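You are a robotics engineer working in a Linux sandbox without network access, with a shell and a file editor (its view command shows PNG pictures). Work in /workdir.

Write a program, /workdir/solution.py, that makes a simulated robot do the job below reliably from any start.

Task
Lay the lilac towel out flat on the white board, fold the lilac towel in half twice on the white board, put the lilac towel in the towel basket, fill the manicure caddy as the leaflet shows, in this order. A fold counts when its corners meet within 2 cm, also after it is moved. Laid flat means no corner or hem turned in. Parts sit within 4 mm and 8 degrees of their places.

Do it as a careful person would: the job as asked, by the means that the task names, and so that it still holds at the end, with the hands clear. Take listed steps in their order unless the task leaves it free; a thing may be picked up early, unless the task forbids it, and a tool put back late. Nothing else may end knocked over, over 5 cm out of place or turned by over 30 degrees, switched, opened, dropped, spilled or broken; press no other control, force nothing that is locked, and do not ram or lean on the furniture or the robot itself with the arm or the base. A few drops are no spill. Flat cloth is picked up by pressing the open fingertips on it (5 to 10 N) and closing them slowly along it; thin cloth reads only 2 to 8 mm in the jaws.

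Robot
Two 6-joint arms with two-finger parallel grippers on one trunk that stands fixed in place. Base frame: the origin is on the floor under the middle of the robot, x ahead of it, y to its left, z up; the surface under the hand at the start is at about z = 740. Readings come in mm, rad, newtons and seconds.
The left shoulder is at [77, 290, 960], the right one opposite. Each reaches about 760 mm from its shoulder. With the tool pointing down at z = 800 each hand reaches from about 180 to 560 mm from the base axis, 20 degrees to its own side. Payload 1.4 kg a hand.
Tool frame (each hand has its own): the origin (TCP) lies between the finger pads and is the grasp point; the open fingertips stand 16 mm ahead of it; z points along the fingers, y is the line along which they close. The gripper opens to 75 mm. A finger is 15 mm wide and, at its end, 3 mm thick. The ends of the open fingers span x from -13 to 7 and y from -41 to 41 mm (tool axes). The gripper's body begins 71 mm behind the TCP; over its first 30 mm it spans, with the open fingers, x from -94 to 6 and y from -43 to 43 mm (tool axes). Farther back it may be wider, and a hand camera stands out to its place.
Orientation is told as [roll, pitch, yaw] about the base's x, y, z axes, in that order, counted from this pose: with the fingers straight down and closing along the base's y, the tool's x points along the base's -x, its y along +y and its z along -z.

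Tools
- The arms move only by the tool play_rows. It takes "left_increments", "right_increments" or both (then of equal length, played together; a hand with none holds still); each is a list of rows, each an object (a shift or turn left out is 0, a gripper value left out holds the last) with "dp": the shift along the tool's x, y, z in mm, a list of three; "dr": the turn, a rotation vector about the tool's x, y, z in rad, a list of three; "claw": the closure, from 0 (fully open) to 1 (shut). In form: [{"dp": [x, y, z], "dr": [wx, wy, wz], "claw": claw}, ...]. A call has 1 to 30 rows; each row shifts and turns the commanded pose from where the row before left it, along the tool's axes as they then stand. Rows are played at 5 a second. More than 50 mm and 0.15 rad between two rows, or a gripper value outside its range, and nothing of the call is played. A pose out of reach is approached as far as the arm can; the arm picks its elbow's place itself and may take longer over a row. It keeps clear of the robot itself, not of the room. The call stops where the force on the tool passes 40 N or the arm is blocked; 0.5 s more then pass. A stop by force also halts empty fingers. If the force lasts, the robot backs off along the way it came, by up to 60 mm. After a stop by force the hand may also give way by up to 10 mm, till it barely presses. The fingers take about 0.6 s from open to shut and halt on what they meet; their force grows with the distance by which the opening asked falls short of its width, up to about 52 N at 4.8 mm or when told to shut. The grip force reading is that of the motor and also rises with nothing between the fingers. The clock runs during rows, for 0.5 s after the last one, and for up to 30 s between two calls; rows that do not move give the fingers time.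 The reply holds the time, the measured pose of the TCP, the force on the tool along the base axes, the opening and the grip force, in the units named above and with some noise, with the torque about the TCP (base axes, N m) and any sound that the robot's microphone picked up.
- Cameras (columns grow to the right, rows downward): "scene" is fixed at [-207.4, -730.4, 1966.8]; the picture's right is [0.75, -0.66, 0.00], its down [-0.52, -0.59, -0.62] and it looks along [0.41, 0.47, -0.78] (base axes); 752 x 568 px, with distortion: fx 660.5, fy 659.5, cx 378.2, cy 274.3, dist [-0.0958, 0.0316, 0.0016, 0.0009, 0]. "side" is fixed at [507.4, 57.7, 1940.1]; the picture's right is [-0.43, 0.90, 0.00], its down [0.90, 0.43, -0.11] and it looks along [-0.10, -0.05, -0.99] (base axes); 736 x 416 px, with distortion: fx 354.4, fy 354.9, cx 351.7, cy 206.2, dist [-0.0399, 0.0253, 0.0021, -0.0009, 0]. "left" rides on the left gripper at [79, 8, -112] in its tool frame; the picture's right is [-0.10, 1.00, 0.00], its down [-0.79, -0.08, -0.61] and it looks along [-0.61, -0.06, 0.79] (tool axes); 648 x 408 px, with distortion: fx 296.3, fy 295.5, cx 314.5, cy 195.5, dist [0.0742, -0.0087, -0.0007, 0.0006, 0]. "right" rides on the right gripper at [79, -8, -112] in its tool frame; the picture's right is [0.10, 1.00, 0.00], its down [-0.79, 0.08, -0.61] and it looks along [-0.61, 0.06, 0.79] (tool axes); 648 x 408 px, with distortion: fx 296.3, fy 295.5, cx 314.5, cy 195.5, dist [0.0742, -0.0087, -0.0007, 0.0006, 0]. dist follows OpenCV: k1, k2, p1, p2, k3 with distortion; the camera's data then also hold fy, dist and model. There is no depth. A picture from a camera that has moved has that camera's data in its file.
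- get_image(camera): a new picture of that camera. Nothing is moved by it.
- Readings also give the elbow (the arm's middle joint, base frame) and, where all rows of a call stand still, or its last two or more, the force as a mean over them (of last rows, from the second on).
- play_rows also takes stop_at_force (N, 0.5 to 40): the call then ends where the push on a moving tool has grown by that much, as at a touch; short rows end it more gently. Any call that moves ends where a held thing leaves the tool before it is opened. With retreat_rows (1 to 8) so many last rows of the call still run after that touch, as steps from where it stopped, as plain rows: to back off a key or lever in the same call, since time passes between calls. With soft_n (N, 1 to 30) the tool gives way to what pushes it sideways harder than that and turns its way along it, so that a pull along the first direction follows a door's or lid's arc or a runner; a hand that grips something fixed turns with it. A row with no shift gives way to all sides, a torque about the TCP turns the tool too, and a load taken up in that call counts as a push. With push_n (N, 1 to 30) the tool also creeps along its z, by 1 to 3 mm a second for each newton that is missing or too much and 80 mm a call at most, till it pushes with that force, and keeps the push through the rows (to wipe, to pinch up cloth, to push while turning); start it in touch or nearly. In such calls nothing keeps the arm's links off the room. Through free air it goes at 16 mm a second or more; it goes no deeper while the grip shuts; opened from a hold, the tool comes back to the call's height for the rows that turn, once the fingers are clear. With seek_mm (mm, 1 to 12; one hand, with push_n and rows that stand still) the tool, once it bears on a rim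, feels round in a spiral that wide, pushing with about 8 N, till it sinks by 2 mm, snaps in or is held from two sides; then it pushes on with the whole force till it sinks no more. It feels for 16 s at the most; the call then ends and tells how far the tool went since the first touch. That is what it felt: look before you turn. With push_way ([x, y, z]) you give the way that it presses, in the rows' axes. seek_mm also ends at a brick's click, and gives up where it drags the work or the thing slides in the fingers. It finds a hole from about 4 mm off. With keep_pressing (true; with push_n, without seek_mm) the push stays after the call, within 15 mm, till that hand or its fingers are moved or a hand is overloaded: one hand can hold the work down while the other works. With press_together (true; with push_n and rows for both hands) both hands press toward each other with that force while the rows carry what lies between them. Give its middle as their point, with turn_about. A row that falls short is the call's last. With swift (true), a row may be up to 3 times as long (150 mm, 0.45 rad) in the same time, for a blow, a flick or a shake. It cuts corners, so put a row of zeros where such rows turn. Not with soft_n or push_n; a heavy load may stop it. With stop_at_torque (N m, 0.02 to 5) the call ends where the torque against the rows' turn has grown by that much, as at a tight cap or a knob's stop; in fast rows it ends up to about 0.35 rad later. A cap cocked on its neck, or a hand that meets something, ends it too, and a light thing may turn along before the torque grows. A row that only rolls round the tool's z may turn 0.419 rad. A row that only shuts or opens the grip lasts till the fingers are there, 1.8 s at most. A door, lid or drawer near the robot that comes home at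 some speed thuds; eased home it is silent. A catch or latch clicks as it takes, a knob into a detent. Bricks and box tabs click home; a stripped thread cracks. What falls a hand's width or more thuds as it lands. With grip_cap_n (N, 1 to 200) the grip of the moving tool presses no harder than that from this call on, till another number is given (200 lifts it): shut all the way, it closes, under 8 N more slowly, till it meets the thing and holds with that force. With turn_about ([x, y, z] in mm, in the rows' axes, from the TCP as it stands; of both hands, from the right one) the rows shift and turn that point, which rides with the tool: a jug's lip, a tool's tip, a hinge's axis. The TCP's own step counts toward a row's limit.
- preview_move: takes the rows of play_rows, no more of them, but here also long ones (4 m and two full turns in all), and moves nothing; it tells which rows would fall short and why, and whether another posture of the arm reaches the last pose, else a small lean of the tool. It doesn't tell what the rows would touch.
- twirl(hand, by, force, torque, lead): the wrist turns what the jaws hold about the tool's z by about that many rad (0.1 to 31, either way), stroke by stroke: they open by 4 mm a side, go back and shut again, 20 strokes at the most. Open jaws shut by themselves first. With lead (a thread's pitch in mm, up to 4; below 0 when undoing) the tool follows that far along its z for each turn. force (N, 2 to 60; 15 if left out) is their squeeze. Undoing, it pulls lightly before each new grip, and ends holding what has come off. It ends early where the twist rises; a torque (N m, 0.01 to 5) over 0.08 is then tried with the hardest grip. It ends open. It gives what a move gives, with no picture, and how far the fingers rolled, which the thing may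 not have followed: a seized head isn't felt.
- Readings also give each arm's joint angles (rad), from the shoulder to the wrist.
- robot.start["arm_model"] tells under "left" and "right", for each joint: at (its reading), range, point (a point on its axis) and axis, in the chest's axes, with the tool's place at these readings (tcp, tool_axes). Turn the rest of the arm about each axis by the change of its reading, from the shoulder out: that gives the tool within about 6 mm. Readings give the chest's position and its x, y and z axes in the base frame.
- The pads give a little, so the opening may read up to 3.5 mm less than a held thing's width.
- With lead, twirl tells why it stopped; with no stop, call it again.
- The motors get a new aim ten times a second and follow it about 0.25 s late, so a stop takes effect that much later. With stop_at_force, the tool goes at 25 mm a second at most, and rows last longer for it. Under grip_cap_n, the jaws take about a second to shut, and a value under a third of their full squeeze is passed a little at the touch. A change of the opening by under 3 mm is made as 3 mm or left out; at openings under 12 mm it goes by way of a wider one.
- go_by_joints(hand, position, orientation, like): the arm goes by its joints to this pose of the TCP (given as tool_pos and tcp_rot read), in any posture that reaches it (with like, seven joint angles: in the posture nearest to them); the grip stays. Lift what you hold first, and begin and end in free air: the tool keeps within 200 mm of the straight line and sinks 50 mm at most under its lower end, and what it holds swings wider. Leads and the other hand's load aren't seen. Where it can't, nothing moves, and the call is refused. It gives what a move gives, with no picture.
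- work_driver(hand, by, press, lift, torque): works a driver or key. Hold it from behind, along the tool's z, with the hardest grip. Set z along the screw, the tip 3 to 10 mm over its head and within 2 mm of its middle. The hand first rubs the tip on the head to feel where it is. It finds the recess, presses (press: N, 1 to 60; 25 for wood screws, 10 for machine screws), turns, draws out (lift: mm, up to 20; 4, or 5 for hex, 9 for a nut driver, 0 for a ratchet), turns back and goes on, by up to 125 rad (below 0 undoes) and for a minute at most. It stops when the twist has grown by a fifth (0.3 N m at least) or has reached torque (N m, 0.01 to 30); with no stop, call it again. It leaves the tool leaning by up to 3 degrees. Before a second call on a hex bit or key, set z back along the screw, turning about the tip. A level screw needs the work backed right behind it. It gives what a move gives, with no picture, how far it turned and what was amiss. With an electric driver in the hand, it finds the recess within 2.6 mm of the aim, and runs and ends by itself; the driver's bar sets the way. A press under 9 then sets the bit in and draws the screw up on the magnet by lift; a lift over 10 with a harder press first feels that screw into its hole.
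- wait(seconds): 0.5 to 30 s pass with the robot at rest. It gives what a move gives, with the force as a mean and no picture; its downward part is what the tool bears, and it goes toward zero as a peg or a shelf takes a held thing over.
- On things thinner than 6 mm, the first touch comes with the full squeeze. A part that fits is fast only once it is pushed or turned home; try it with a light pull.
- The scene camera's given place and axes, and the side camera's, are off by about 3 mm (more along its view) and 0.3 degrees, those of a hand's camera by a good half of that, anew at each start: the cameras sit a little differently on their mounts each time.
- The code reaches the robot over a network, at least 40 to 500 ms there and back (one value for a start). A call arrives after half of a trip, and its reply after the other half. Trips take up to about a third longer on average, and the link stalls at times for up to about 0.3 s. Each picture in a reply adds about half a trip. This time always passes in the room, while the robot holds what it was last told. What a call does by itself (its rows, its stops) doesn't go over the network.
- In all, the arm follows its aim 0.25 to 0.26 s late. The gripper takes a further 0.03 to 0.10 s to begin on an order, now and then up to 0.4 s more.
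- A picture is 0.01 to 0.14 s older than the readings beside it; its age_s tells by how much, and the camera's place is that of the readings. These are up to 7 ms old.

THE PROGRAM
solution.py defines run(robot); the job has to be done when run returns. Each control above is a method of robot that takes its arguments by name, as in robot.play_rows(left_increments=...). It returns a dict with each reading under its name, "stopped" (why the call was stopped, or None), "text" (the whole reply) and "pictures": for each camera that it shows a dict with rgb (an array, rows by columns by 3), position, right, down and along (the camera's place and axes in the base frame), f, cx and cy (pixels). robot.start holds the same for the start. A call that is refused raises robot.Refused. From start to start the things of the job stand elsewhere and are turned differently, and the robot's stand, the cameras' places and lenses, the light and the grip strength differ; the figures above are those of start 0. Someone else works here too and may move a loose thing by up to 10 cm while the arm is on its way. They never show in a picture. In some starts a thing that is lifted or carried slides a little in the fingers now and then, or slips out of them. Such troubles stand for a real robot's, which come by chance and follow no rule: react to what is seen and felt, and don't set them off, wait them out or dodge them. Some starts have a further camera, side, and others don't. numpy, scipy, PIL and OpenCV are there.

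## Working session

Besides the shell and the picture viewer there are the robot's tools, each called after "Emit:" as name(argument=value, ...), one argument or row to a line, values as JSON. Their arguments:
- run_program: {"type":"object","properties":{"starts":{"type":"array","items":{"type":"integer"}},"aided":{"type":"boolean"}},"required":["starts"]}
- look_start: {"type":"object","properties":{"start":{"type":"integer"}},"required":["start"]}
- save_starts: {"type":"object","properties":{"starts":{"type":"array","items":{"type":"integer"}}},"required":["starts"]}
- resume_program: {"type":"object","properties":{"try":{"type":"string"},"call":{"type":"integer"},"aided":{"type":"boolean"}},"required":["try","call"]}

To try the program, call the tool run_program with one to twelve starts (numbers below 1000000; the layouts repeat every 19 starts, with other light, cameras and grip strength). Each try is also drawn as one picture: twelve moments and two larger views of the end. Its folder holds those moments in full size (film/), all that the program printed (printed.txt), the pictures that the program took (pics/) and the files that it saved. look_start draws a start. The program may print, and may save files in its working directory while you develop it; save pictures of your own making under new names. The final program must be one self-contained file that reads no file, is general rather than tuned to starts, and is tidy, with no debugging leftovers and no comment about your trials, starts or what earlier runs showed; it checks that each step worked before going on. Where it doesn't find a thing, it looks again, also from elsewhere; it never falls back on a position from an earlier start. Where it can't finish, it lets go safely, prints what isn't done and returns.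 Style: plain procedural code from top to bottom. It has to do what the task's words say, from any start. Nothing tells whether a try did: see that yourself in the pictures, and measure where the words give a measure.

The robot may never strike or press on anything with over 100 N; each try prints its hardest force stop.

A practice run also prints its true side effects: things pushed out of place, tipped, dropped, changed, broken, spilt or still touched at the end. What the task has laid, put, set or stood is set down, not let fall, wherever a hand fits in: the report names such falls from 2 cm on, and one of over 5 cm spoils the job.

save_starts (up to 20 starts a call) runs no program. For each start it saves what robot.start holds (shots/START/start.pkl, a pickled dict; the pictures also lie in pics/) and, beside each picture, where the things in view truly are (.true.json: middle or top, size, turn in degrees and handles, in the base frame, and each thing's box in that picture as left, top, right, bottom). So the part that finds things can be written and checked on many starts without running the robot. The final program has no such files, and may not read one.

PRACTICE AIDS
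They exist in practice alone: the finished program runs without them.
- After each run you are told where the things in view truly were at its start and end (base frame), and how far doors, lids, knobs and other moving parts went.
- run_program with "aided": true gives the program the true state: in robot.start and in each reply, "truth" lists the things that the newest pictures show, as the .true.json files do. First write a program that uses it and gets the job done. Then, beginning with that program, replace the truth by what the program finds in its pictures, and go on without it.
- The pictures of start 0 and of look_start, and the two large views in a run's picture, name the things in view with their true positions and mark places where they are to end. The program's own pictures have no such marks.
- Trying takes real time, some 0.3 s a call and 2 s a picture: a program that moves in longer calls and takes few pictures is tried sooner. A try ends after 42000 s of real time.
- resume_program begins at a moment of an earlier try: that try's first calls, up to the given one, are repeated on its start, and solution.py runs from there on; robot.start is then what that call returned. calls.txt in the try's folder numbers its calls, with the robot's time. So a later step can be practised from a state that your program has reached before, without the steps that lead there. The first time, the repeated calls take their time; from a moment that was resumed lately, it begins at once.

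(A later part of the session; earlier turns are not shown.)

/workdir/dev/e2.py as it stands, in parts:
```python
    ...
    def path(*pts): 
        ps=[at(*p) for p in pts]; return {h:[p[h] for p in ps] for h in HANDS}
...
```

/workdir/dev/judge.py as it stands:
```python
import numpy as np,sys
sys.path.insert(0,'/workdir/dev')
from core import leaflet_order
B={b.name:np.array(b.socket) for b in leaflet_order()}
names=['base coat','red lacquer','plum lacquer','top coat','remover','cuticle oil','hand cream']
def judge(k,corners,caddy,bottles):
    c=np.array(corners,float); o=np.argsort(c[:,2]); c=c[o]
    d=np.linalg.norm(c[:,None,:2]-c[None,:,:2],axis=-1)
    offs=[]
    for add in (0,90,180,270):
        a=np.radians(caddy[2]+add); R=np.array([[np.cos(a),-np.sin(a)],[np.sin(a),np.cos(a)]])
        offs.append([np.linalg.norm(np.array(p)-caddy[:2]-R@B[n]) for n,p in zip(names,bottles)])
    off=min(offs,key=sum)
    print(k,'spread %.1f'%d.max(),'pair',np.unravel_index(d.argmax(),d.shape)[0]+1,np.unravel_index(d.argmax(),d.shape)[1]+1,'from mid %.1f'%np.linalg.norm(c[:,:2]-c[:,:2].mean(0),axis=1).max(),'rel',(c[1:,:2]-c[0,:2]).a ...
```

Emit:
run_program(
  starts=[200,201,202,203,204,205,206,207,208,209,210,211],
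)

```text
start 200: the program ran to its end; ended at 576 s after 252 calls; force stops 0; side effects: none; picture: runs/032_start200/film.png
truly, at the start (base frame, mm): lilac towel middle [418.0, -63.0, 763.0], its own corners [[352.0, 23.0, 748.0], [328.0, -103.0, 748.0], [489.0, -111.0, 748.0], [439.0, 23.0, 748.0]], 32% lying open; white board top [376.0, -59.0, 744.0], turned -95.0 degrees; towel basket top [350.0, -435.0, 745.0], turned -90.0 degrees; manicure caddy middle [506.0, 326.0, 753.0], turned -100.0 degrees; base coat bottle middle [191.0, 377.0, 776.0], turned -135.0 degrees; red lacquer bottle middle [226.0, 290.0, 780.0], turned 101.0 degrees; plum lacquer bottle middle [243.0, 219.0, 780.0], turned -90.0 degrees; top coat bottle middle [250.0, 369.0, 780.0], turned -110.0 degrees; remover bottle middle [314.0, 230.0, 789.0], turned -90.0 degrees; cuticle oil bottle middle [305.0, 397.0, 785.0], turned -64.0 degrees; hand cream pot middle [314.0, 305.0, 771.0], turned -90.0 degrees; white board middle [376.0, -59.0, 742.0], turned -95.0 degrees; bottle tray middle [280.0, 305.0, 744.0], turned -90.0 degrees; towel basket middle [350.0, -435.0, 762.0], turned -90.0 degrees
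truly, at the end (base frame, mm): lilac towel middle [374.0, -425.0, 757.0], its own corners [[305.0, -499.0, 765.0], [297.0, -491.0, 748.0], [297.0, -495.0, 753.0], [291.0, -497.0, 761.0]], 27% lying open; white board top [376.0, -59.0, 744.0], turned -95.0 degrees; towel basket top [350.0, -435.0, 745.0], turned -90.0 degrees; manicure caddy middle [502.0, 327.0, 753.0], turned -99.0 degrees; base coat bottle middle [488.0, 399.0, 784.0], turned -8.0 degrees; red lacquer bottle middle [480.0, 354.0, 784.0], turned 126.0 degrees; plum lacquer bottle middle [473.0, 308.0, 784.0], turned -60.0 degrees; top coat bottle middle [466.0, 263.0, 784.0], turned -140.0 degrees; remover bottle middle [538.0, 381.0, 793.0], turned -49.0 degrees; cuticle oil bottle middle [528.0, 323.0, 789.0], turned -106.0 degrees; hand cream pot middle [518.0, 264.0, 775.0], turned -152.0 degrees; bottle tray middle [280.0, 305.0, 744.0], turned -90.0 degrees; towel basket middle [350.0, -435.0, 762.0], turned -90.0 degrees; white board middle [376.0, -59.0, 742.0], turned -95.0 degrees
The towel's corners show 15.4 mm apart; its hold thinned by 0.4 mm on the way.
The towel lies folded in its basket and the caddy is filled.

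start 201: the program ran to its end; ended at 571 s after 242 calls; force stops 0; side effects: none; picture: runs/032_start201/film.png
truly, at the start (base frame, mm): lilac towel middle [533.0, 35.0, 763.0], its own corners [[460.0, 115.0, 748.0], [447.0, -13.0, 748.0], [608.0, -7.0, 748.0], [546.0, 122.0, 748.0]], 31% lying open; white board top [491.0, 35.0, 744.0], turned -90.0 degrees; towel basket top [435.0, -350.0, 745.0], turned -93.0 degrees; manicure caddy middle [551.0, 392.0, 753.0], turned -89.0 degrees; base coat bottle middle [323.0, 380.0, 780.0], turned 106.0 degrees; red lacquer bottle middle [343.0, 490.0, 780.0], turned -90.0 degrees; plum lacquer bottle middle [343.0, 319.0, 780.0], turned -90.0 degrees; top coat bottle middle [343.0, 433.0, 780.0], turned -90.0 degrees; remover bottle middle [414.0, 330.0, 789.0], turned -90.0 degrees; cuticle oil bottle middle [401.0, 459.0, 785.0], turned 100.0 degrees; hand cream pot middle [414.0, 405.0, 771.0], turned -90.0 degrees; bottle tray middle [380.0, 405.0, 744.0], turned -90.0 degrees; white board middle [491.0, 35.0, 742.0], turned -90.0 degrees; towel basket middle [435.0, -350.0, 762.0], turned -93.0 degrees
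truly, at the end (base frame, mm): lilac towel middle [461.0, -352.0, 757.0], its own corners [[380.0, -414.0, 767.0], [379.0, -409.0, 748.0], [377.0, -416.0, 753.0], [374.0, -408.0, 767.0]], 26% lying open; white board top [491.0, 35.0, 744.0], turned -90.0 degrees; towel basket top [435.0, -350.0, 745.0], turned -93.0 degrees; manicure caddy middle [545.0, 391.0, 753.0], turned -88.0 degrees; base coat bottle middle [517.0, 460.0, 784.0], turned 69.0 degrees; red lacquer bottle middle [519.0, 413.0, 784.0], turned -46.0 degrees; plum lacquer bottle middle [520.0, 367.0, 784.0], turned -24.0 degrees; top coat bottle middle [521.0, 322.0, 784.0], turned -130.0 degrees; remover bottle middle [571.0, 451.0, 793.0], turned -45.0 degrees; cuticle oil bottle middle [570.0, 393.0, 789.0], turned 34.0 degrees; hand cream pot middle [573.0, 331.0, 775.0], turned -45.0 degrees; bottle tray middle [380.0, 405.0, 744.0], turned -90.0 degrees; towel basket middle [435.0, -350.0, 762.0], turned -93.0 degrees; white board middle [491.0, 35.0, 742.0], turned -90.0 degrees
The towel's corners show 10.3 mm apart; its hold thinned by 0.3 mm on the way.
The towel lies folded in its basket and the caddy is filled.

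start 202: the program ran to its end; ended at 638 s after 270 calls; force stops 0; side effects: none; picture: runs/032_start202/film.png
truly, at the start (base frame, mm): lilac towel middle [513.0, -53.0, 763.0], its own corners [[437.0, 25.0, 748.0], [428.0, -103.0, 748.0], [589.0, -93.0, 748.0], [524.0, 34.0, 748.0]], 32% lying open; white board top [471.0, -54.0, 744.0], turned -88.0 degrees; towel basket top [442.0, -452.0, 745.0], turned -92.0 degrees; manicure caddy middle [579.0, 328.0, 753.0], turned 10.0 degrees; base coat bottle middle [291.0, 299.0, 776.0], turned 155.0 degrees; red lacquer bottle middle [362.0, 358.0, 780.0], turned -14.0 degrees; plum lacquer bottle middle [407.0, 375.0, 780.0], turned 11.0 degrees; top coat bottle middle [290.0, 412.0, 776.0], turned -108.0 degrees; remover bottle middle [414.0, 230.0, 789.0], turned -90.0 degrees; cuticle oil bottle middle [289.0, 238.0, 781.0], turned 99.0 degrees; hand cream pot middle [414.0, 305.0, 771.0], turned -90.0 degrees; white board middle [471.0, -54.0, 742.0], turned -88.0 degrees; bottle tray middle [381.0, 305.0, 744.0], turned -90.0 degrees; towel basket middle [442.0, -452.0, 762.0], turned -92.0 degrees
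truly, at the end (base frame, mm): lilac towel middle [465.0, -447.0, 759.0], its own corners [[385.0, -509.0, 766.0], [383.0, -500.0, 748.0], [390.0, -504.0, 754.0], [374.0, -505.0, 755.0]], 25% lying open; white board top [471.0, -54.0, 744.0], turned -88.0 degrees; towel basket top [442.0, -452.0, 745.0], turned -92.0 degrees; manicure caddy middle [573.0, 327.0, 753.0], turned 10.0 degrees; base coat bottle middle [509.0, 290.0, 784.0], turned 108.0 degrees; red lacquer bottle middle [554.0, 298.0, 784.0], turned -48.0 degrees; plum lacquer bottle middle [600.0, 306.0, 784.0], turned -7.0 degrees; top coat bottle middle [647.0, 313.0, 784.0], turned 142.0 degrees; remover bottle middle [510.0, 341.0, 793.0], turned -56.0 degrees; cuticle oil bottle middle [568.0, 353.0, 789.0], turned 125.0 degrees; hand cream pot middle [630.0, 361.0, 775.0], turned 1.0 degrees; bottle tray middle [381.0, 305.0, 744.0], turned -90.0 degrees; towel basket middle [442.0, -452.0, 762.0], turned -92.0 degrees; white board middle [471.0, -54.0, 742.0], turned -88.0 degrees
The towel's corners show 12.9 mm apart; its hold thinned by 0.5 mm on the way.
The towel lies folded in its basket and the caddy is filled.

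start 203: the program ran to its end; ended at 2352 s after 974 calls; force stops 0; side effects: none; picture: runs/032_start203/film.png
truly, at the start (base frame, mm): lilac towel middle [430.0, -9.0, 763.0], its own corners [[355.0, 69.0, 748.0], [345.0, -59.0, 748.0], [506.0, -49.0, 748.0], [441.0, 78.0, 748.0]], 31% lying open; white board top [388.0, -10.0, 744.0], turned -88.0 degrees; towel basket top [323.0, -389.0, 745.0], turned -91.0 degrees; manicure caddy middle [498.0, 423.0, 753.0], turned 83.0 degrees; base coat bottle middle [191.0, 249.0, 776.0], turned 126.0 degrees; red lacquer bottle middle [243.0, 440.0, 780.0], turned -90.0 degrees; plum lacquer bottle middle [243.0, 269.0, 780.0], turned -90.0 degrees; top coat bottle middle [243.0, 384.0, 780.0], turned -90.0 degrees; remover bottle middle [314.0, 280.0, 789.0], turned -90.0 degrees; cuticle oil bottle middle [314.0, 430.0, 785.0], turned -90.0 degrees; hand cream pot middle [314.0, 355.0, 771.0], turned -90.0 degrees; white board middle [388.0, -10.0, 742.0], turned -88.0 degrees; bottle tray middle [280.0, 355.0, 744.0], turned -90.0 degrees; towel basket middle [323.0, -389.0, 762.0], turned -91.0 degrees; manicure leaflet middle [708.0, 305.0, 873.0], turned -94.0 degrees
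truly, at the end (base frame, mm): lilac towel middle [318.0, -385.0, 757.0], its own corners [[400.0, -315.0, 748.0], [390.0, -322.0, 767.0], [401.0, -315.0, 763.0], [401.0, -315.0, 754.0]], 26% lying open; white board top [388.0, -12.0, 744.0], turned -88.0 degrees; towel basket top [323.0, -389.0, 745.0], turned -91.0 degrees; manicure caddy middle [494.0, 423.0, 753.0], turned 82.0 degrees; base coat bottle middle [510.0, 352.0, 784.0], turned 14.0 degrees; red lacquer bottle middle [516.0, 396.0, 784.0], turned -127.0 degrees; plum lacquer bottle middle [522.0, 442.0, 784.0], turned 5.0 degrees; top coat bottle middle [529.0, 488.0, 784.0], turned -131.0 degrees; remover bottle middle [461.0, 366.0, 793.0], turned -47.0 degrees; cuticle oil bottle middle [468.0, 426.0, 789.0], turned -100.0 degrees; hand cream pot middle [477.0, 486.0, 775.0], turned -55.0 degrees; bottle tray middle [280.0, 355.0, 744.0], turned -90.0 degrees; towel basket middle [323.0, -389.0, 762.0], turned -91.0 degrees; white board middle [388.0, -12.0, 742.0], turned -88.0 degrees; manicure leaflet middle [708.0, 305.0, 873.0], turned -94.0 degrees
The towel's corners show 43.8 mm apart; its hold thinned by 0.7 mm on the way.
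The towel's corners show 18.8 mm apart; its hold thinned by 0.3 mm on the way.
The towel's corners show 14.1 mm apart; its hold thinned by 0.8 mm on the way.
The towel lies folded in its basket and the caddy is filled.

start 204: the program ran to its end; ended at 866 s after 381 calls; force stops 0; side effects: none; picture: runs/032_start204/film.png
truly, at the start (base frame, mm): lilac towel middle [518.0, -62.0, 763.0], its own corners [[449.0, 23.0, 748.0], [428.0, -104.0, 748.0], [590.0, -109.0, 748.0], [536.0, 24.0, 748.0]], 32% lying open; white board top [475.0, -59.0, 744.0], turned -93.0 degrees; towel basket top [450.0, -435.0, 745.0], turned -90.0 degrees; manicure caddy middle [555.0, 358.0, 753.0], turned 83.0 degrees; base coat bottle middle [359.0, 400.0, 780.0], turned -40.0 degrees; red lacquer bottle middle [291.0, 231.0, 776.0], turned -41.0 degrees; plum lacquer bottle middle [343.0, 219.0, 780.0], turned -90.0 degrees; top coat bottle middle [449.0, 432.0, 776.0], turned 43.0 degrees; remover bottle middle [342.0, 301.0, 789.0], turned -53.0 degrees; cuticle oil bottle middle [414.0, 380.0, 785.0], turned -90.0 degrees; hand cream pot middle [414.0, 305.0, 771.0], turned -90.0 degrees; white board middle [475.0, -59.0, 742.0], turned -93.0 degrees; bottle tray middle [380.0, 305.0, 744.0], turned -90.0 degrees; towel basket middle [450.0, -435.0, 762.0], turned -90.0 degrees
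truly, at the end (base frame, mm): lilac towel middle [478.0, -428.0, 757.0], its own corners [[405.0, -499.0, 760.0], [401.0, -500.0, 754.0], [402.0, -500.0, 748.0], [404.0, -500.0, 765.0]], 25% lying open; white board top [476.0, -59.0, 744.0], turned -93.0 degrees; towel basket top [450.0, -435.0, 745.0], turned -90.0 degrees; manicure caddy middle [548.0, 359.0, 753.0], turned 82.0 degrees; base coat bottle middle [564.0, 286.0, 784.0], turned -43.0 degrees; red lacquer bottle middle [570.0, 331.0, 784.0], turned 8.0 degrees; plum lacquer bottle middle [576.0, 377.0, 784.0], turned -37.0 degrees; top coat bottle middle [583.0, 423.0, 784.0], turned 66.0 degrees; remover bottle middle [515.0, 302.0, 793.0], turned -52.0 degrees; cuticle oil bottle middle [522.0, 363.0, 789.0], turned -95.0 degrees; hand cream pot middle [531.0, 421.0, 775.0], turned -48.0 degrees; bottle tray middle [380.0, 304.0, 744.0], turned -90.0 degrees; towel basket middle [450.0, -435.0, 762.0], turned -90.0 degrees; white board middle [476.0, -59.0, 742.0], turned -93.0 degrees
The towel's corners show 1.1 mm apart; its hold thinned by 1.1 mm on the way.
The towel lies folded in its basket and the caddy is filled.

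start 205: the program ran to its end; ended at 935 s after 416 calls; force stops 0; side effects: none; picture: runs/032_start205/film.png
truly, at the start (base frame, mm): lilac towel middle [569.0, 2.0, 763.0], its own corners [[496.0, 82.0, 748.0], [483.0, -46.0, 748.0], [644.0, -41.0, 748.0], [583.0, 88.0, 748.0]], 31% lying open; white board top [527.0, 2.0, 744.0], turned -90.0 degrees; towel basket top [499.0, -406.0, 745.0], turned -89.0 degrees; manicure caddy middle [628.0, 373.0, 753.0], turned -80.0 degrees; base coat bottle middle [393.0, 326.0, 780.0], turned -90.0 degrees; red lacquer bottle middle [393.0, 440.0, 780.0], turned -90.0 degrees; plum lacquer bottle middle [393.0, 269.0, 780.0], turned -90.0 degrees; top coat bottle middle [388.0, 396.0, 780.0], turned -118.0 degrees; remover bottle middle [464.0, 280.0, 789.0], turned -90.0 degrees; cuticle oil bottle middle [482.0, 447.0, 785.0], turned 5.0 degrees; hand cream pot middle [464.0, 355.0, 771.0], turned -90.0 degrees; bottle tray middle [430.0, 355.0, 744.0], turned -90.0 degrees; white board middle [527.0, 2.0, 742.0], turned -90.0 degrees
truly, at the end (base frame, mm): lilac towel middle [524.0, -402.0, 759.0], its own corners [[442.0, -460.0, 748.0], [444.0, -467.0, 763.0], [433.0, -460.0, 759.0], [439.0, -463.0, 755.0]], 26% lying open; white board top [527.0, 2.0, 744.0], turned -90.0 degrees; towel basket top [499.0, -406.0, 745.0], turned -89.0 degrees; manicure caddy middle [614.0, 369.0, 753.0], turned -82.0 degrees; base coat bottle middle [578.0, 433.0, 784.0], turned -92.0 degrees; red lacquer bottle middle [585.0, 388.0, 784.0], turned -149.0 degrees; plum lacquer bottle middle [592.0, 344.0, 784.0], turned -108.0 degrees; top coat bottle middle [598.0, 298.0, 784.0], turned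 -140.0 degrees; remover bottle middle [632.0, 432.0, 793.0], turned -34.0 degrees; cuticle oil bottle middle [641.0, 372.0, 789.0], turned -2.0 degrees; hand cream pot middle [650.0, 313.0, 775.0], turned -38.0 degrees; bottle tray middle [430.0, 355.0, 744.0], turned -90.0 degrees; towel basket middle [499.0, -406.0, 762.0], turned -89.0 degrees
The towel's corners show 20.0 mm apart; its hold thinned by 1.3 mm on the way.
The towel's corners show 14.4 mm apart; its hold thinned by 0.5 mm on the way.
The towel lies folded in its basket and the caddy is filled.

start 206: the program ran to its end; ended at 810 s after 348 calls; force stops 0; side effects: none; picture: runs/032_start206/film.png
truly, at the start (base frame, mm): lilac towel middle [562.0, -61.0, 763.0], its own corners [[484.0, 15.0, 748.0], [479.0, -114.0, 748.0], [639.0, -98.0, 748.0], [570.0, 27.0, 748.0]], 32% lying open; white board top [520.0, -63.0, 744.0], turned -86.0 degrees; towel basket top [482.0, -449.0, 745.0], turned -92.0 degrees; manicure caddy middle [615.0, 298.0, 753.0], turned -85.0 degrees; base coat bottle middle [340.0, 232.0, 776.0], turned 171.0 degrees; red lacquer bottle middle [393.0, 390.0, 780.0], turned -90.0 degrees; plum lacquer bottle middle [357.0, 432.0, 776.0], turned -179.0 degrees; top coat bottle middle [392.0, 300.0, 780.0], turned 45.0 degrees; remover bottle middle [464.0, 230.0, 789.0], turned -90.0 degrees; cuticle oil bottle middle [464.0, 380.0, 785.0], turned -90.0 degrees; hand cream pot middle [464.0, 305.0, 771.0], turned -90.0 degrees; bottle tray middle [430.0, 305.0, 744.0], turned -90.0 degrees; white board middle [520.0, -63.0, 742.0], turned -86.0 degrees; towel basket middle [482.0, -449.0, 762.0], turned -92.0 degrees
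truly, at the end (base frame, mm): lilac towel middle [506.0, -448.0, 759.0], its own corners [[413.0, -492.0, 759.0], [414.0, -495.0, 753.0], [419.0, -497.0, 748.0], [421.0, -504.0, 769.0]], 25% lying open; white board top [520.0, -63.0, 744.0], turned -86.0 degrees; towel basket top [482.0, -449.0, 745.0], turned -92.0 degrees; manicure caddy middle [604.0, 296.0, 753.0], turned -85.0 degrees; base coat bottle middle [572.0, 363.0, 784.0], turned -174.0 degrees; red lacquer bottle middle [576.0, 317.0, 784.0], turned -123.0 degrees; plum lacquer bottle middle [579.0, 271.0, 784.0], turned 136.0 degrees; top coat bottle middle [583.0, 226.0, 784.0], turned 30.0 degrees; remover bottle middle [626.0, 357.0, 793.0], turned -48.0 degrees; cuticle oil bottle middle [630.0, 299.0, 789.0], turned -102.0 degrees; hand cream pot middle [636.0, 237.0, 775.0], turned -28.0 degrees; bottle tray middle [430.0, 304.0, 744.0], turned -90.0 degrees; towel basket middle [482.0, -449.0, 762.0], turned -92.0 degrees; white board middle [520.0, -63.0, 742.0], turned -86.0 degrees
The towel's corners show 15.6 mm apart; its hold thinned by 0.8 mm on the way.
The towel lies folded in its basket and the caddy is filled.

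start 207: the program ran to its end; ended at 1032 s after 410 calls; force stops 0; side effects: none; picture: runs/032_start207/film.png
truly, at the start (base frame, mm): lilac towel middle [423.0, 78.0, 763.0], its own corners [[347.0, 156.0, 748.0], [338.0, 28.0, 748.0], [499.0, 39.0, 748.0], [433.0, 165.0, 748.0]], 31% lying open; white board top [381.0, 77.0, 744.0], turned -88.0 degrees; towel basket top [344.0, -292.0, 745.0], turned -91.0 degrees; manicure caddy middle [491.0, 519.0, 753.0], turned 77.0 degrees; base coat bottle middle [190.0, 430.0, 776.0], turned -9.0 degrees; red lacquer bottle middle [283.0, 524.0, 780.0], turned -107.0 degrees; plum lacquer bottle middle [243.0, 369.0, 780.0], turned -90.0 degrees; top coat bottle middle [246.0, 414.0, 780.0], turned 105.0 degrees; remover bottle middle [314.0, 380.0, 789.0], turned -90.0 degrees; cuticle oil bottle middle [335.0, 526.0, 785.0], turned -24.0 degrees; hand cream pot middle [314.0, 455.0, 771.0], turned -90.0 degrees; white board middle [381.0, 77.0, 742.0], turned -88.0 degrees; bottle tray middle [280.0, 455.0, 744.0], turned -90.0 degrees; towel basket middle [344.0, -292.0, 762.0], turned -91.0 degrees
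truly, at the end (base frame, mm): lilac towel middle [316.0, -287.0, 758.0], its own corners [[398.0, -223.0, 748.0], [397.0, -223.0, 768.0], [398.0, -225.0, 762.0], [401.0, -226.0, 757.0]], 25% lying open; white board top [381.0, 77.0, 744.0], turned -88.0 degrees; towel basket top [345.0, -292.0, 745.0], turned -91.0 degrees; manicure caddy middle [486.0, 518.0, 753.0], turned 77.0 degrees; base coat bottle middle [495.0, 445.0, 784.0], turned -69.0 degrees; red lacquer bottle middle [505.0, 490.0, 784.0], turned -104.0 degrees; plum lacquer bottle middle [516.0, 535.0, 784.0], turned -141.0 degrees; top coat bottle middle [526.0, 580.0, 784.0], turned 52.0 degrees; remover bottle middle [446.0, 465.0, 793.0], turned -112.0 degrees; cuticle oil bottle middle [460.0, 524.0, 789.0], turned -34.0 degrees; hand cream pot middle [475.0, 583.0, 775.0], turned -53.0 degrees; towel basket middle [345.0, -292.0, 762.0], turned -91.0 degrees; bottle tray middle [280.0, 455.0, 744.0], turned -90.0 degrees; white board middle [381.0, 77.0, 742.0], turned -88.0 degrees
The towel's corners show 6.5 mm apart; its hold thinned by 0.3 mm on the way.
The towel lies folded in its basket and the caddy is filled.

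start 208: the program ran to its end; ended at 746 s after 332 calls; force stops 0; side effects: none; picture: runs/032_start208/film.png
truly, at the start (base frame, mm): lilac towel middle [522.0, 23.0, 763.0], its own corners [[450.0, 105.0, 748.0], [435.0, -23.0, 748.0], [596.0, -20.0, 748.0], [537.0, 110.0, 748.0]], 31% lying open; white board top [480.0, 24.0, 744.0], turned -91.0 degrees; towel basket top [443.0, -355.0, 745.0], turned -91.0 degrees; manicure caddy middle [584.0, 400.0, 753.0], turned -87.0 degrees; base coat bottle middle [360.0, 492.0, 780.0], turned 61.0 degrees; red lacquer bottle middle [292.0, 290.0, 776.0], turned 139.0 degrees; plum lacquer bottle middle [290.0, 406.0, 776.0], turned 152.0 degrees; top coat bottle middle [343.0, 434.0, 780.0], turned -90.0 degrees; remover bottle middle [353.0, 367.0, 789.0], turned 94.0 degrees; cuticle oil bottle middle [414.0, 480.0, 785.0], turned -90.0 degrees; hand cream pot middle [414.0, 405.0, 771.0], turned -90.0 degrees; bottle tray middle [380.0, 405.0, 744.0], turned -90.0 degrees; white board middle [480.0, 24.0, 742.0], turned -91.0 degrees; towel basket middle [443.0, -355.0, 762.0], turned -91.0 degrees
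truly, at the end (base frame, mm): lilac towel middle [463.0, -353.0, 758.0], its own corners [[372.0, -419.0, 769.0], [382.0, -418.0, 761.0], [378.0, -417.0, 748.0], [386.0, -417.0, 775.0]], 26% lying open; white board top [480.0, 24.0, 744.0], turned -91.0 degrees; towel basket top [443.0, -355.0, 745.0], turned -91.0 degrees; manicure caddy middle [575.0, 398.0, 753.0], turned -86.0 degrees; base coat bottle middle [544.0, 466.0, 784.0], turned 30.0 degrees; red lacquer bottle middle [547.0, 420.0, 784.0], turned 149.0 degrees; plum lacquer bottle middle [551.0, 374.0, 784.0], turned 109.0 degrees; top coat bottle middle [554.0, 328.0, 784.0], turned -130.0 degrees; remover bottle middle [598.0, 459.0, 793.0], turned 68.0 degrees; cuticle oil bottle middle [600.0, 401.0, 789.0], turned -139.0 degrees; hand cream pot middle [606.0, 339.0, 775.0], turned -48.0 degrees; bottle tray middle [380.0, 405.0, 744.0], turned -90.0 degrees; towel basket middle [443.0, -355.0, 762.0], turned -91.0 degrees; white board middle [480.0, 24.0, 742.0], turned -91.0 degrees
The towel's corners show 0.5 mm apart; its hold thinned by 0.6 mm on the way.
The towel lies folded in its basket and the caddy is filled.

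start 209: the program ran to its end; ended at 1060 s after 458 calls; force stops 0; side effects: none; picture: runs/032_start209/film.png
truly, at the start (base frame, mm): lilac towel middle [522.0, -68.0, 763.0], its own corners [[450.0, 14.0, 748.0], [434.0, -114.0, 748.0], [596.0, -112.0, 748.0], [537.0, 18.0, 748.0]], 31% lying open; white board top [480.0, -68.0, 744.0], turned -91.0 degrees; towel basket top [441.0, -447.0, 745.0], turned -94.0 degrees; manicure caddy middle [568.0, 299.0, 753.0], turned -86.0 degrees; base coat bottle middle [343.0, 276.0, 780.0], turned -90.0 degrees; red lacquer bottle middle [323.0, 384.0, 780.0], turned 168.0 degrees; plum lacquer bottle middle [291.0, 256.0, 776.0], turned -20.0 degrees; top coat bottle middle [390.0, 433.0, 776.0], turned 117.0 degrees; remover bottle middle [414.0, 230.0, 789.0], turned -90.0 degrees; cuticle oil bottle middle [397.0, 367.0, 785.0], turned 113.0 degrees; hand cream pot middle [414.0, 305.0, 771.0], turned -90.0 degrees; bottle tray middle [380.0, 305.0, 744.0], turned -90.0 degrees; white board middle [480.0, -68.0, 742.0], turned -91.0 degrees; towel basket middle [441.0, -447.0, 762.0], turned -94.0 degrees
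truly, at the end (base frame, mm): lilac towel middle [468.0, -447.0, 757.0], its own corners [[383.0, -502.0, 748.0], [384.0, -509.0, 765.0], [379.0, -502.0, 761.0], [379.0, -501.0, 754.0]], 25% lying open; white board top [480.0, -68.0, 744.0], turned -91.0 degrees; towel basket top [440.0, -447.0, 745.0], turned -94.0 degrees; manicure caddy middle [558.0, 300.0, 753.0], turned -84.0 degrees; base coat bottle middle [525.0, 367.0, 784.0], turned -89.0 degrees; red lacquer bottle middle [529.0, 321.0, 784.0], turned 129.0 degrees; plum lacquer bottle middle [534.0, 275.0, 784.0], turned -19.0 degrees; top coat bottle middle [538.0, 230.0, 784.0], turned 87.0 degrees; remover bottle middle [580.0, 363.0, 793.0], turned -57.0 degrees; cuticle oil bottle middle [583.0, 303.0, 789.0], turned 85.0 degrees; hand cream pot middle [591.0, 244.0, 775.0], turned -149.0 degrees; bottle tray middle [379.0, 305.0, 744.0], turned -90.0 degrees; towel basket middle [440.0, -447.0, 762.0], turned -94.0 degrees; white board middle [480.0, -68.0, 742.0], turned -91.0 degrees
The towel's corners show 24.2 mm apart; its hold thinned by 0.5 mm on the way.
The towel's corners show 8.9 mm apart; its hold thinned by 0.5 mm on the way.
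The towel lies folded in its basket and the caddy is filled.

start 210: the program ran to its end; ended at 1622 s after 702 calls; force stops 0; side effects: none; picture: runs/032_start210/film.png
truly, at the start (base frame, mm): lilac towel middle [448.0, -27.0, 763.0], its own corners [[374.0, 53.0, 748.0], [361.0, -75.0, 748.0], [522.0, -69.0, 748.0], [461.0, 60.0, 748.0]], 31% lying open; white board top [405.0, -27.0, 744.0], turned -90.0 degrees; towel basket top [371.0, -390.0, 745.0], turned -92.0 degrees; manicure caddy middle [530.0, 380.0, 753.0], turned -172.0 degrees; base coat bottle middle [293.0, 327.0, 780.0], turned -90.0 degrees; red lacquer bottle middle [293.0, 441.0, 780.0], turned -90.0 degrees; plum lacquer bottle middle [293.0, 270.0, 780.0], turned -90.0 degrees; top coat bottle middle [241.0, 402.0, 776.0], turned 34.0 degrees; remover bottle middle [364.0, 280.0, 789.0], turned -90.0 degrees; cuticle oil bottle middle [342.0, 447.0, 785.0], turned 130.0 degrees; hand cream pot middle [364.0, 355.0, 771.0], turned -90.0 degrees; bottle tray middle [330.0, 355.0, 744.0], turned -90.0 degrees; white board middle [405.0, -27.0, 742.0], turned -90.0 degrees; towel basket middle [371.0, -390.0, 762.0], turned -92.0 degrees
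truly, at the end (base frame, mm): lilac towel middle [380.0, -389.0, 758.0], its own corners [[296.0, -448.0, 748.0], [296.0, -454.0, 767.0], [292.0, -455.0, 758.0], [291.0, -442.0, 752.0]], 26% lying open; white board top [405.0, -26.0, 744.0], turned -90.0 degrees; towel basket top [371.0, -390.0, 745.0], turned -92.0 degrees; manicure caddy middle [527.0, 381.0, 753.0], turned -172.0 degrees; base coat bottle middle [591.0, 417.0, 784.0], turned -95.0 degrees; red lacquer bottle middle [545.0, 410.0, 784.0], turned -120.0 degrees; plum lacquer bottle middle [500.0, 404.0, 784.0], turned -51.0 degrees; top coat bottle middle [456.0, 397.0, 784.0], turned 15.0 degrees; remover bottle middle [591.0, 364.0, 793.0], turned -52.0 degrees; cuticle oil bottle middle [529.0, 356.0, 789.0], turned 108.0 degrees; hand cream pot middle [470.0, 348.0, 775.0], turned -94.0 degrees; bottle tray middle [330.0, 356.0, 744.0], turned -90.0 degrees; towel basket middle [371.0, -390.0, 762.0], turned -92.0 degrees; white board middle [405.0, -26.0, 742.0], turned -90.0 degrees
The towel's corners show 20.5 mm apart; its hold thinned by 4.2 mm on the way.
The towel's corners show 19.0 mm apart; its hold thinned by 0.6 mm on the way.
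The towel's corners show 4.5 mm apart; its hold thinned by 0.6 mm on the way.
The towel lies folded in its basket and the caddy is filled.

start 211: the program ran to its end; ended at 1215 s after 541 calls; force stops 0; side effects: none; picture: runs/032_start211/film.png
truly, at the start (base frame, mm): lilac towel middle [450.0, 54.0, 763.0], its own corners [[376.0, 133.0, 748.0], [364.0, 5.0, 748.0], [525.0, 12.0, 748.0], [462.0, 141.0, 748.0]], 31% lying open; white board top [408.0, 53.0, 744.0], turned -89.0 degrees; towel basket top [387.0, -353.0, 745.0], turned -86.0 degrees; manicure caddy middle [548.0, 429.0, 753.0], turned -100.0 degrees; base coat bottle middle [293.0, 376.0, 780.0], turned -90.0 degrees; red lacquer bottle middle [346.0, 413.0, 780.0], turned -111.0 degrees; plum lacquer bottle middle [293.0, 319.0, 780.0], turned -90.0 degrees; top coat bottle middle [293.0, 433.0, 780.0], turned -90.0 degrees; remover bottle middle [364.0, 330.0, 789.0], turned -90.0 degrees; cuticle oil bottle middle [237.0, 400.0, 781.0], turned 127.0 degrees; hand cream pot middle [363.0, 476.0, 771.0], turned 28.0 degrees; bottle tray middle [331.0, 405.0, 744.0], turned -90.0 degrees; white board middle [408.0, 53.0, 742.0], turned -89.0 degrees; towel basket middle [387.0, -353.0, 762.0], turned -86.0 degrees
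truly, at the end (base frame, mm): lilac towel middle [403.0, -346.0, 757.0], its own corners [[323.0, -412.0, 760.0], [319.0, -411.0, 753.0], [326.0, -411.0, 748.0], [326.0, -414.0, 772.0]], 26% lying open; white board top [408.0, 53.0, 744.0], turned -89.0 degrees; towel basket top [387.0, -353.0, 745.0], turned -86.0 degrees; manicure caddy middle [543.0, 426.0, 753.0], turned -99.0 degrees; base coat bottle middle [528.0, 499.0, 784.0], turned -138.0 degrees; red lacquer bottle middle [521.0, 453.0, 784.0], turned -68.0 degrees; plum lacquer bottle middle [514.0, 408.0, 784.0], turned -42.0 degrees; top coat bottle middle [507.0, 363.0, 784.0], turned -146.0 degrees; remover bottle middle [580.0, 481.0, 793.0], turned -71.0 degrees; cuticle oil bottle middle [568.0, 421.0, 789.0], turned 71.0 degrees; hand cream pot middle [560.0, 362.0, 775.0], turned 45.0 degrees; bottle tray middle [331.0, 405.0, 744.0], turned -90.0 degrees; towel basket middle [387.0, -353.0, 762.0], turned -86.0 degrees; white board middle [408.0, 53.0, 742.0], turned -89.0 degrees
The towel's corners show 7.8 mm apart; its hold thinned by 0.8 mm on the way.
The towel lies folded in its basket and the caddy is filled.
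```

```bash
cat > /tmp/j32.py <<'EOF'
import sys; sys.path.insert(0,'/workdir/dev')
from judge import *
R={200:([[305,-499,765],[297,-491,748],[297,-495,753],[291,-497,761]],[502,327,-99],[[488,399],[480,354],[473,308],[466,263],[538,381],[528,323],[518,264]]),
201:([[380,-414,767],[379,-409,748],[377,-416,753],[374,-408,767]],[545,391,-88],[[517,460],[519,413],[520,367],[521,322],[571,451],[570,393],[573,331]]),
202:([[385,-509,766],[383,-500,748],[390,-504,754],[374,-505,755]],[573,327,10],[[509,290],[554,298],[600,306],[647,313],[510,341],[568,353],[630,361]]),
203:([[400,-315,748],[390,-322,767],[401,-315,763],[401,-315,754]],[494,423,82],[[510,352],[516,396],[522,442],[529,488],[461,366],[468,426],[477,486]]),
204:([[405,-499,760],[401,-500,754],[402,-500,748],[404,-500,765]],[548,359,82],[[564,286],[570,331],[576,377],[583,423],[515,302],[522,363],[531,421]]),
205:([[442,-460,748],[444,-467,763],[433,-460,759],[439,-463,755]],[614,369,-82],[[578,433],[585,388],[592,344],[598,298],[632,432],[641,372],[650,313]]),
206:([[413,-492,759],[414,-495,753],[419,-497,748],[421,-504,769]],[604,296,-85],[[572,363],[576,317],[579,271],[583,226],[626,357],[630,299],[636,237]]),
207:([[398,-223,748],[397,-223,768],[398,-225,762],[401,-226,757]],[486,518,77],[[495,445],[505,490],[516,535],[526,580],[446,465],[460,524],[475,583]]),
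208:([[372,-419,769],[382,-418,761],[378,-417,748],[386,-417,775]],[575,398,-86],[[544,466],[547,420],[551,374],[554,328],[598,459],[600,401],[606,339]]),
209:([[383,-502,748],[384,-509,765],[379,-502,761],[379,-501,754]],[558,300,-84],[[525,367],[529,321],[534,275],[538,230],[580,363],[583,303],[591,244]]),
210:([[296,-448,748],[296,-454,767],[292,-455,758],[291,-442,752]],[527,381,-172],[[591,417],[545,410],[500,404],[456,397],[591,364],[529,356],[470,348]]),
211:([[323,-412,760],[319,-411,753],[326,-411,748],[326,-414,772]],[543,426,-99],[[528,499],[521,453],[514,408],[507,363],[580,481],[568,421],[560,362]])}
for k,(c,cad,b) in R.items(): judge(k,c,np.array(cad,float),b)
EOF
python3 /tmp/j32.py; cd /workdir; cmp solution.py dev/sol_032.py && echo unchanged; ls runs/032_start203 runs/032_start203/film; for k in $(seq 200 211); do echo $k $(grep -ci "slip\|left the\|thud\|drop\|fell" runs/032_start$k/calls.txt runs/032_start$k/printed.txt); done; head -5 runs/032_start203/calls.txt
```

```text
200 spread 14.1 pair 3 4 from mid 8.3 rel [[0, -4], [-6, -6], [8, -8]] z [3, 8, 16, 20] bottles max 1.5
201 spread 8.5 pair 2 4 from mid 5.1 rel [[-2, -7], [1, -5], [-5, 1]] z [3, 8, 22, 22] bottles max 2.3
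202 spread 16.0 pair 2 3 from mid 9.0 rel [[7, -4], [-9, -5], [2, -9]] z [3, 9, 10, 21] bottles max 3.2
203 spread 13.0 pair 2 4 from mid 9.6 rel [[1, 0], [1, 0], [-10, -7]] z [3, 9, 18, 22] bottles max 1.6
204 spread 4.1 pair 2 3 from mid 2.1 rel [[-1, 0], [3, 1], [2, 0]] z [3, 9, 15, 20] bottles max 1.7
205 spread 13.0 pair 3 4 from mid 7.0 rel [[-3, -3], [-9, 0], [2, -7]] z [3, 10, 14, 18] bottles max 1.9
206 spread 14.4 pair 3 4 from mid 8.2 rel [[-5, 2], [-6, 5], [2, -7]] z [3, 8, 14, 24] bottles max 1.7
207 spread 5.0 pair 2 4 from mid 3.1 rel [[3, -3], [0, -2], [-1, 0]] z [3, 12, 17, 23] bottles max 1.2
208 spread 14.1 pair 3 4 from mid 7.6 rel [[4, -1], [-6, -2], [8, 0]] z [3, 16, 24, 30] bottles max 1.5
209 spread 9.4 pair 2 4 from mid 6.1 rel [[-4, 1], [-4, 0], [1, -7]] z [3, 9, 16, 20] bottles max 2.5
210 spread 13.0 pair 2 3 from mid 8.2 rel [[-5, 6], [-4, -7], [0, -6]] z [3, 7, 13, 22] bottles max 1.8
211 spread 7.6 pair 2 4 from mid 4.6 rel [[-7, 0], [-3, -1], [0, -3]] z [3, 8, 15, 27] bottles max 1.9
unchanged
runs/032_start203:
calls.txt
film
film.png
pics
printed.txt
solution.py

runs/032_start203/film:
00_0s.png
01_51s.png
02_108s.png
03_216s.png
04_353s.png
05_549s.png
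06_759s.png
07_944s.png
08_1166s.png
09_1604s.png
10_1977s.png
11_2352s.png
200 runs/032_start200/calls.txt:0 runs/032_start200/printed.txt:0
201 runs/032_start201/calls.txt:0 runs/032_start201/printed.txt:0
202 runs/032_start202/calls.txt:0 runs/032_start202/printed.txt:0
203 runs/032_start203/calls.txt:0 runs/032_start203/printed.txt:0
204 runs/032_start204/calls.txt:0 runs/032_start204/printed.txt:0
205 runs/032_start205/calls.txt:0 runs/032_start205/printed.txt:0
206 runs/032_start206/calls.txt:0 runs/032_start206/printed.txt:0
207 runs/032_start207/calls.txt:0 runs/032_start207/printed.txt:0
208 runs/032_start208/calls.txt:0 runs/032_start208/printed.txt:0
209 runs/032_start209/calls.txt:0 runs/032_start209/printed.txt:0
210 runs/032_start210/calls.txt:0 runs/032_start210/printed.txt:0
211 runs/032_start211/calls.txt:0 runs/032_start211/printed.txt:0
1 2.3 s play_rows
2 6.0 s play_rows
3 6.2 s get_image
4 10.1 s play_rows
5 10.3 s get_image
```

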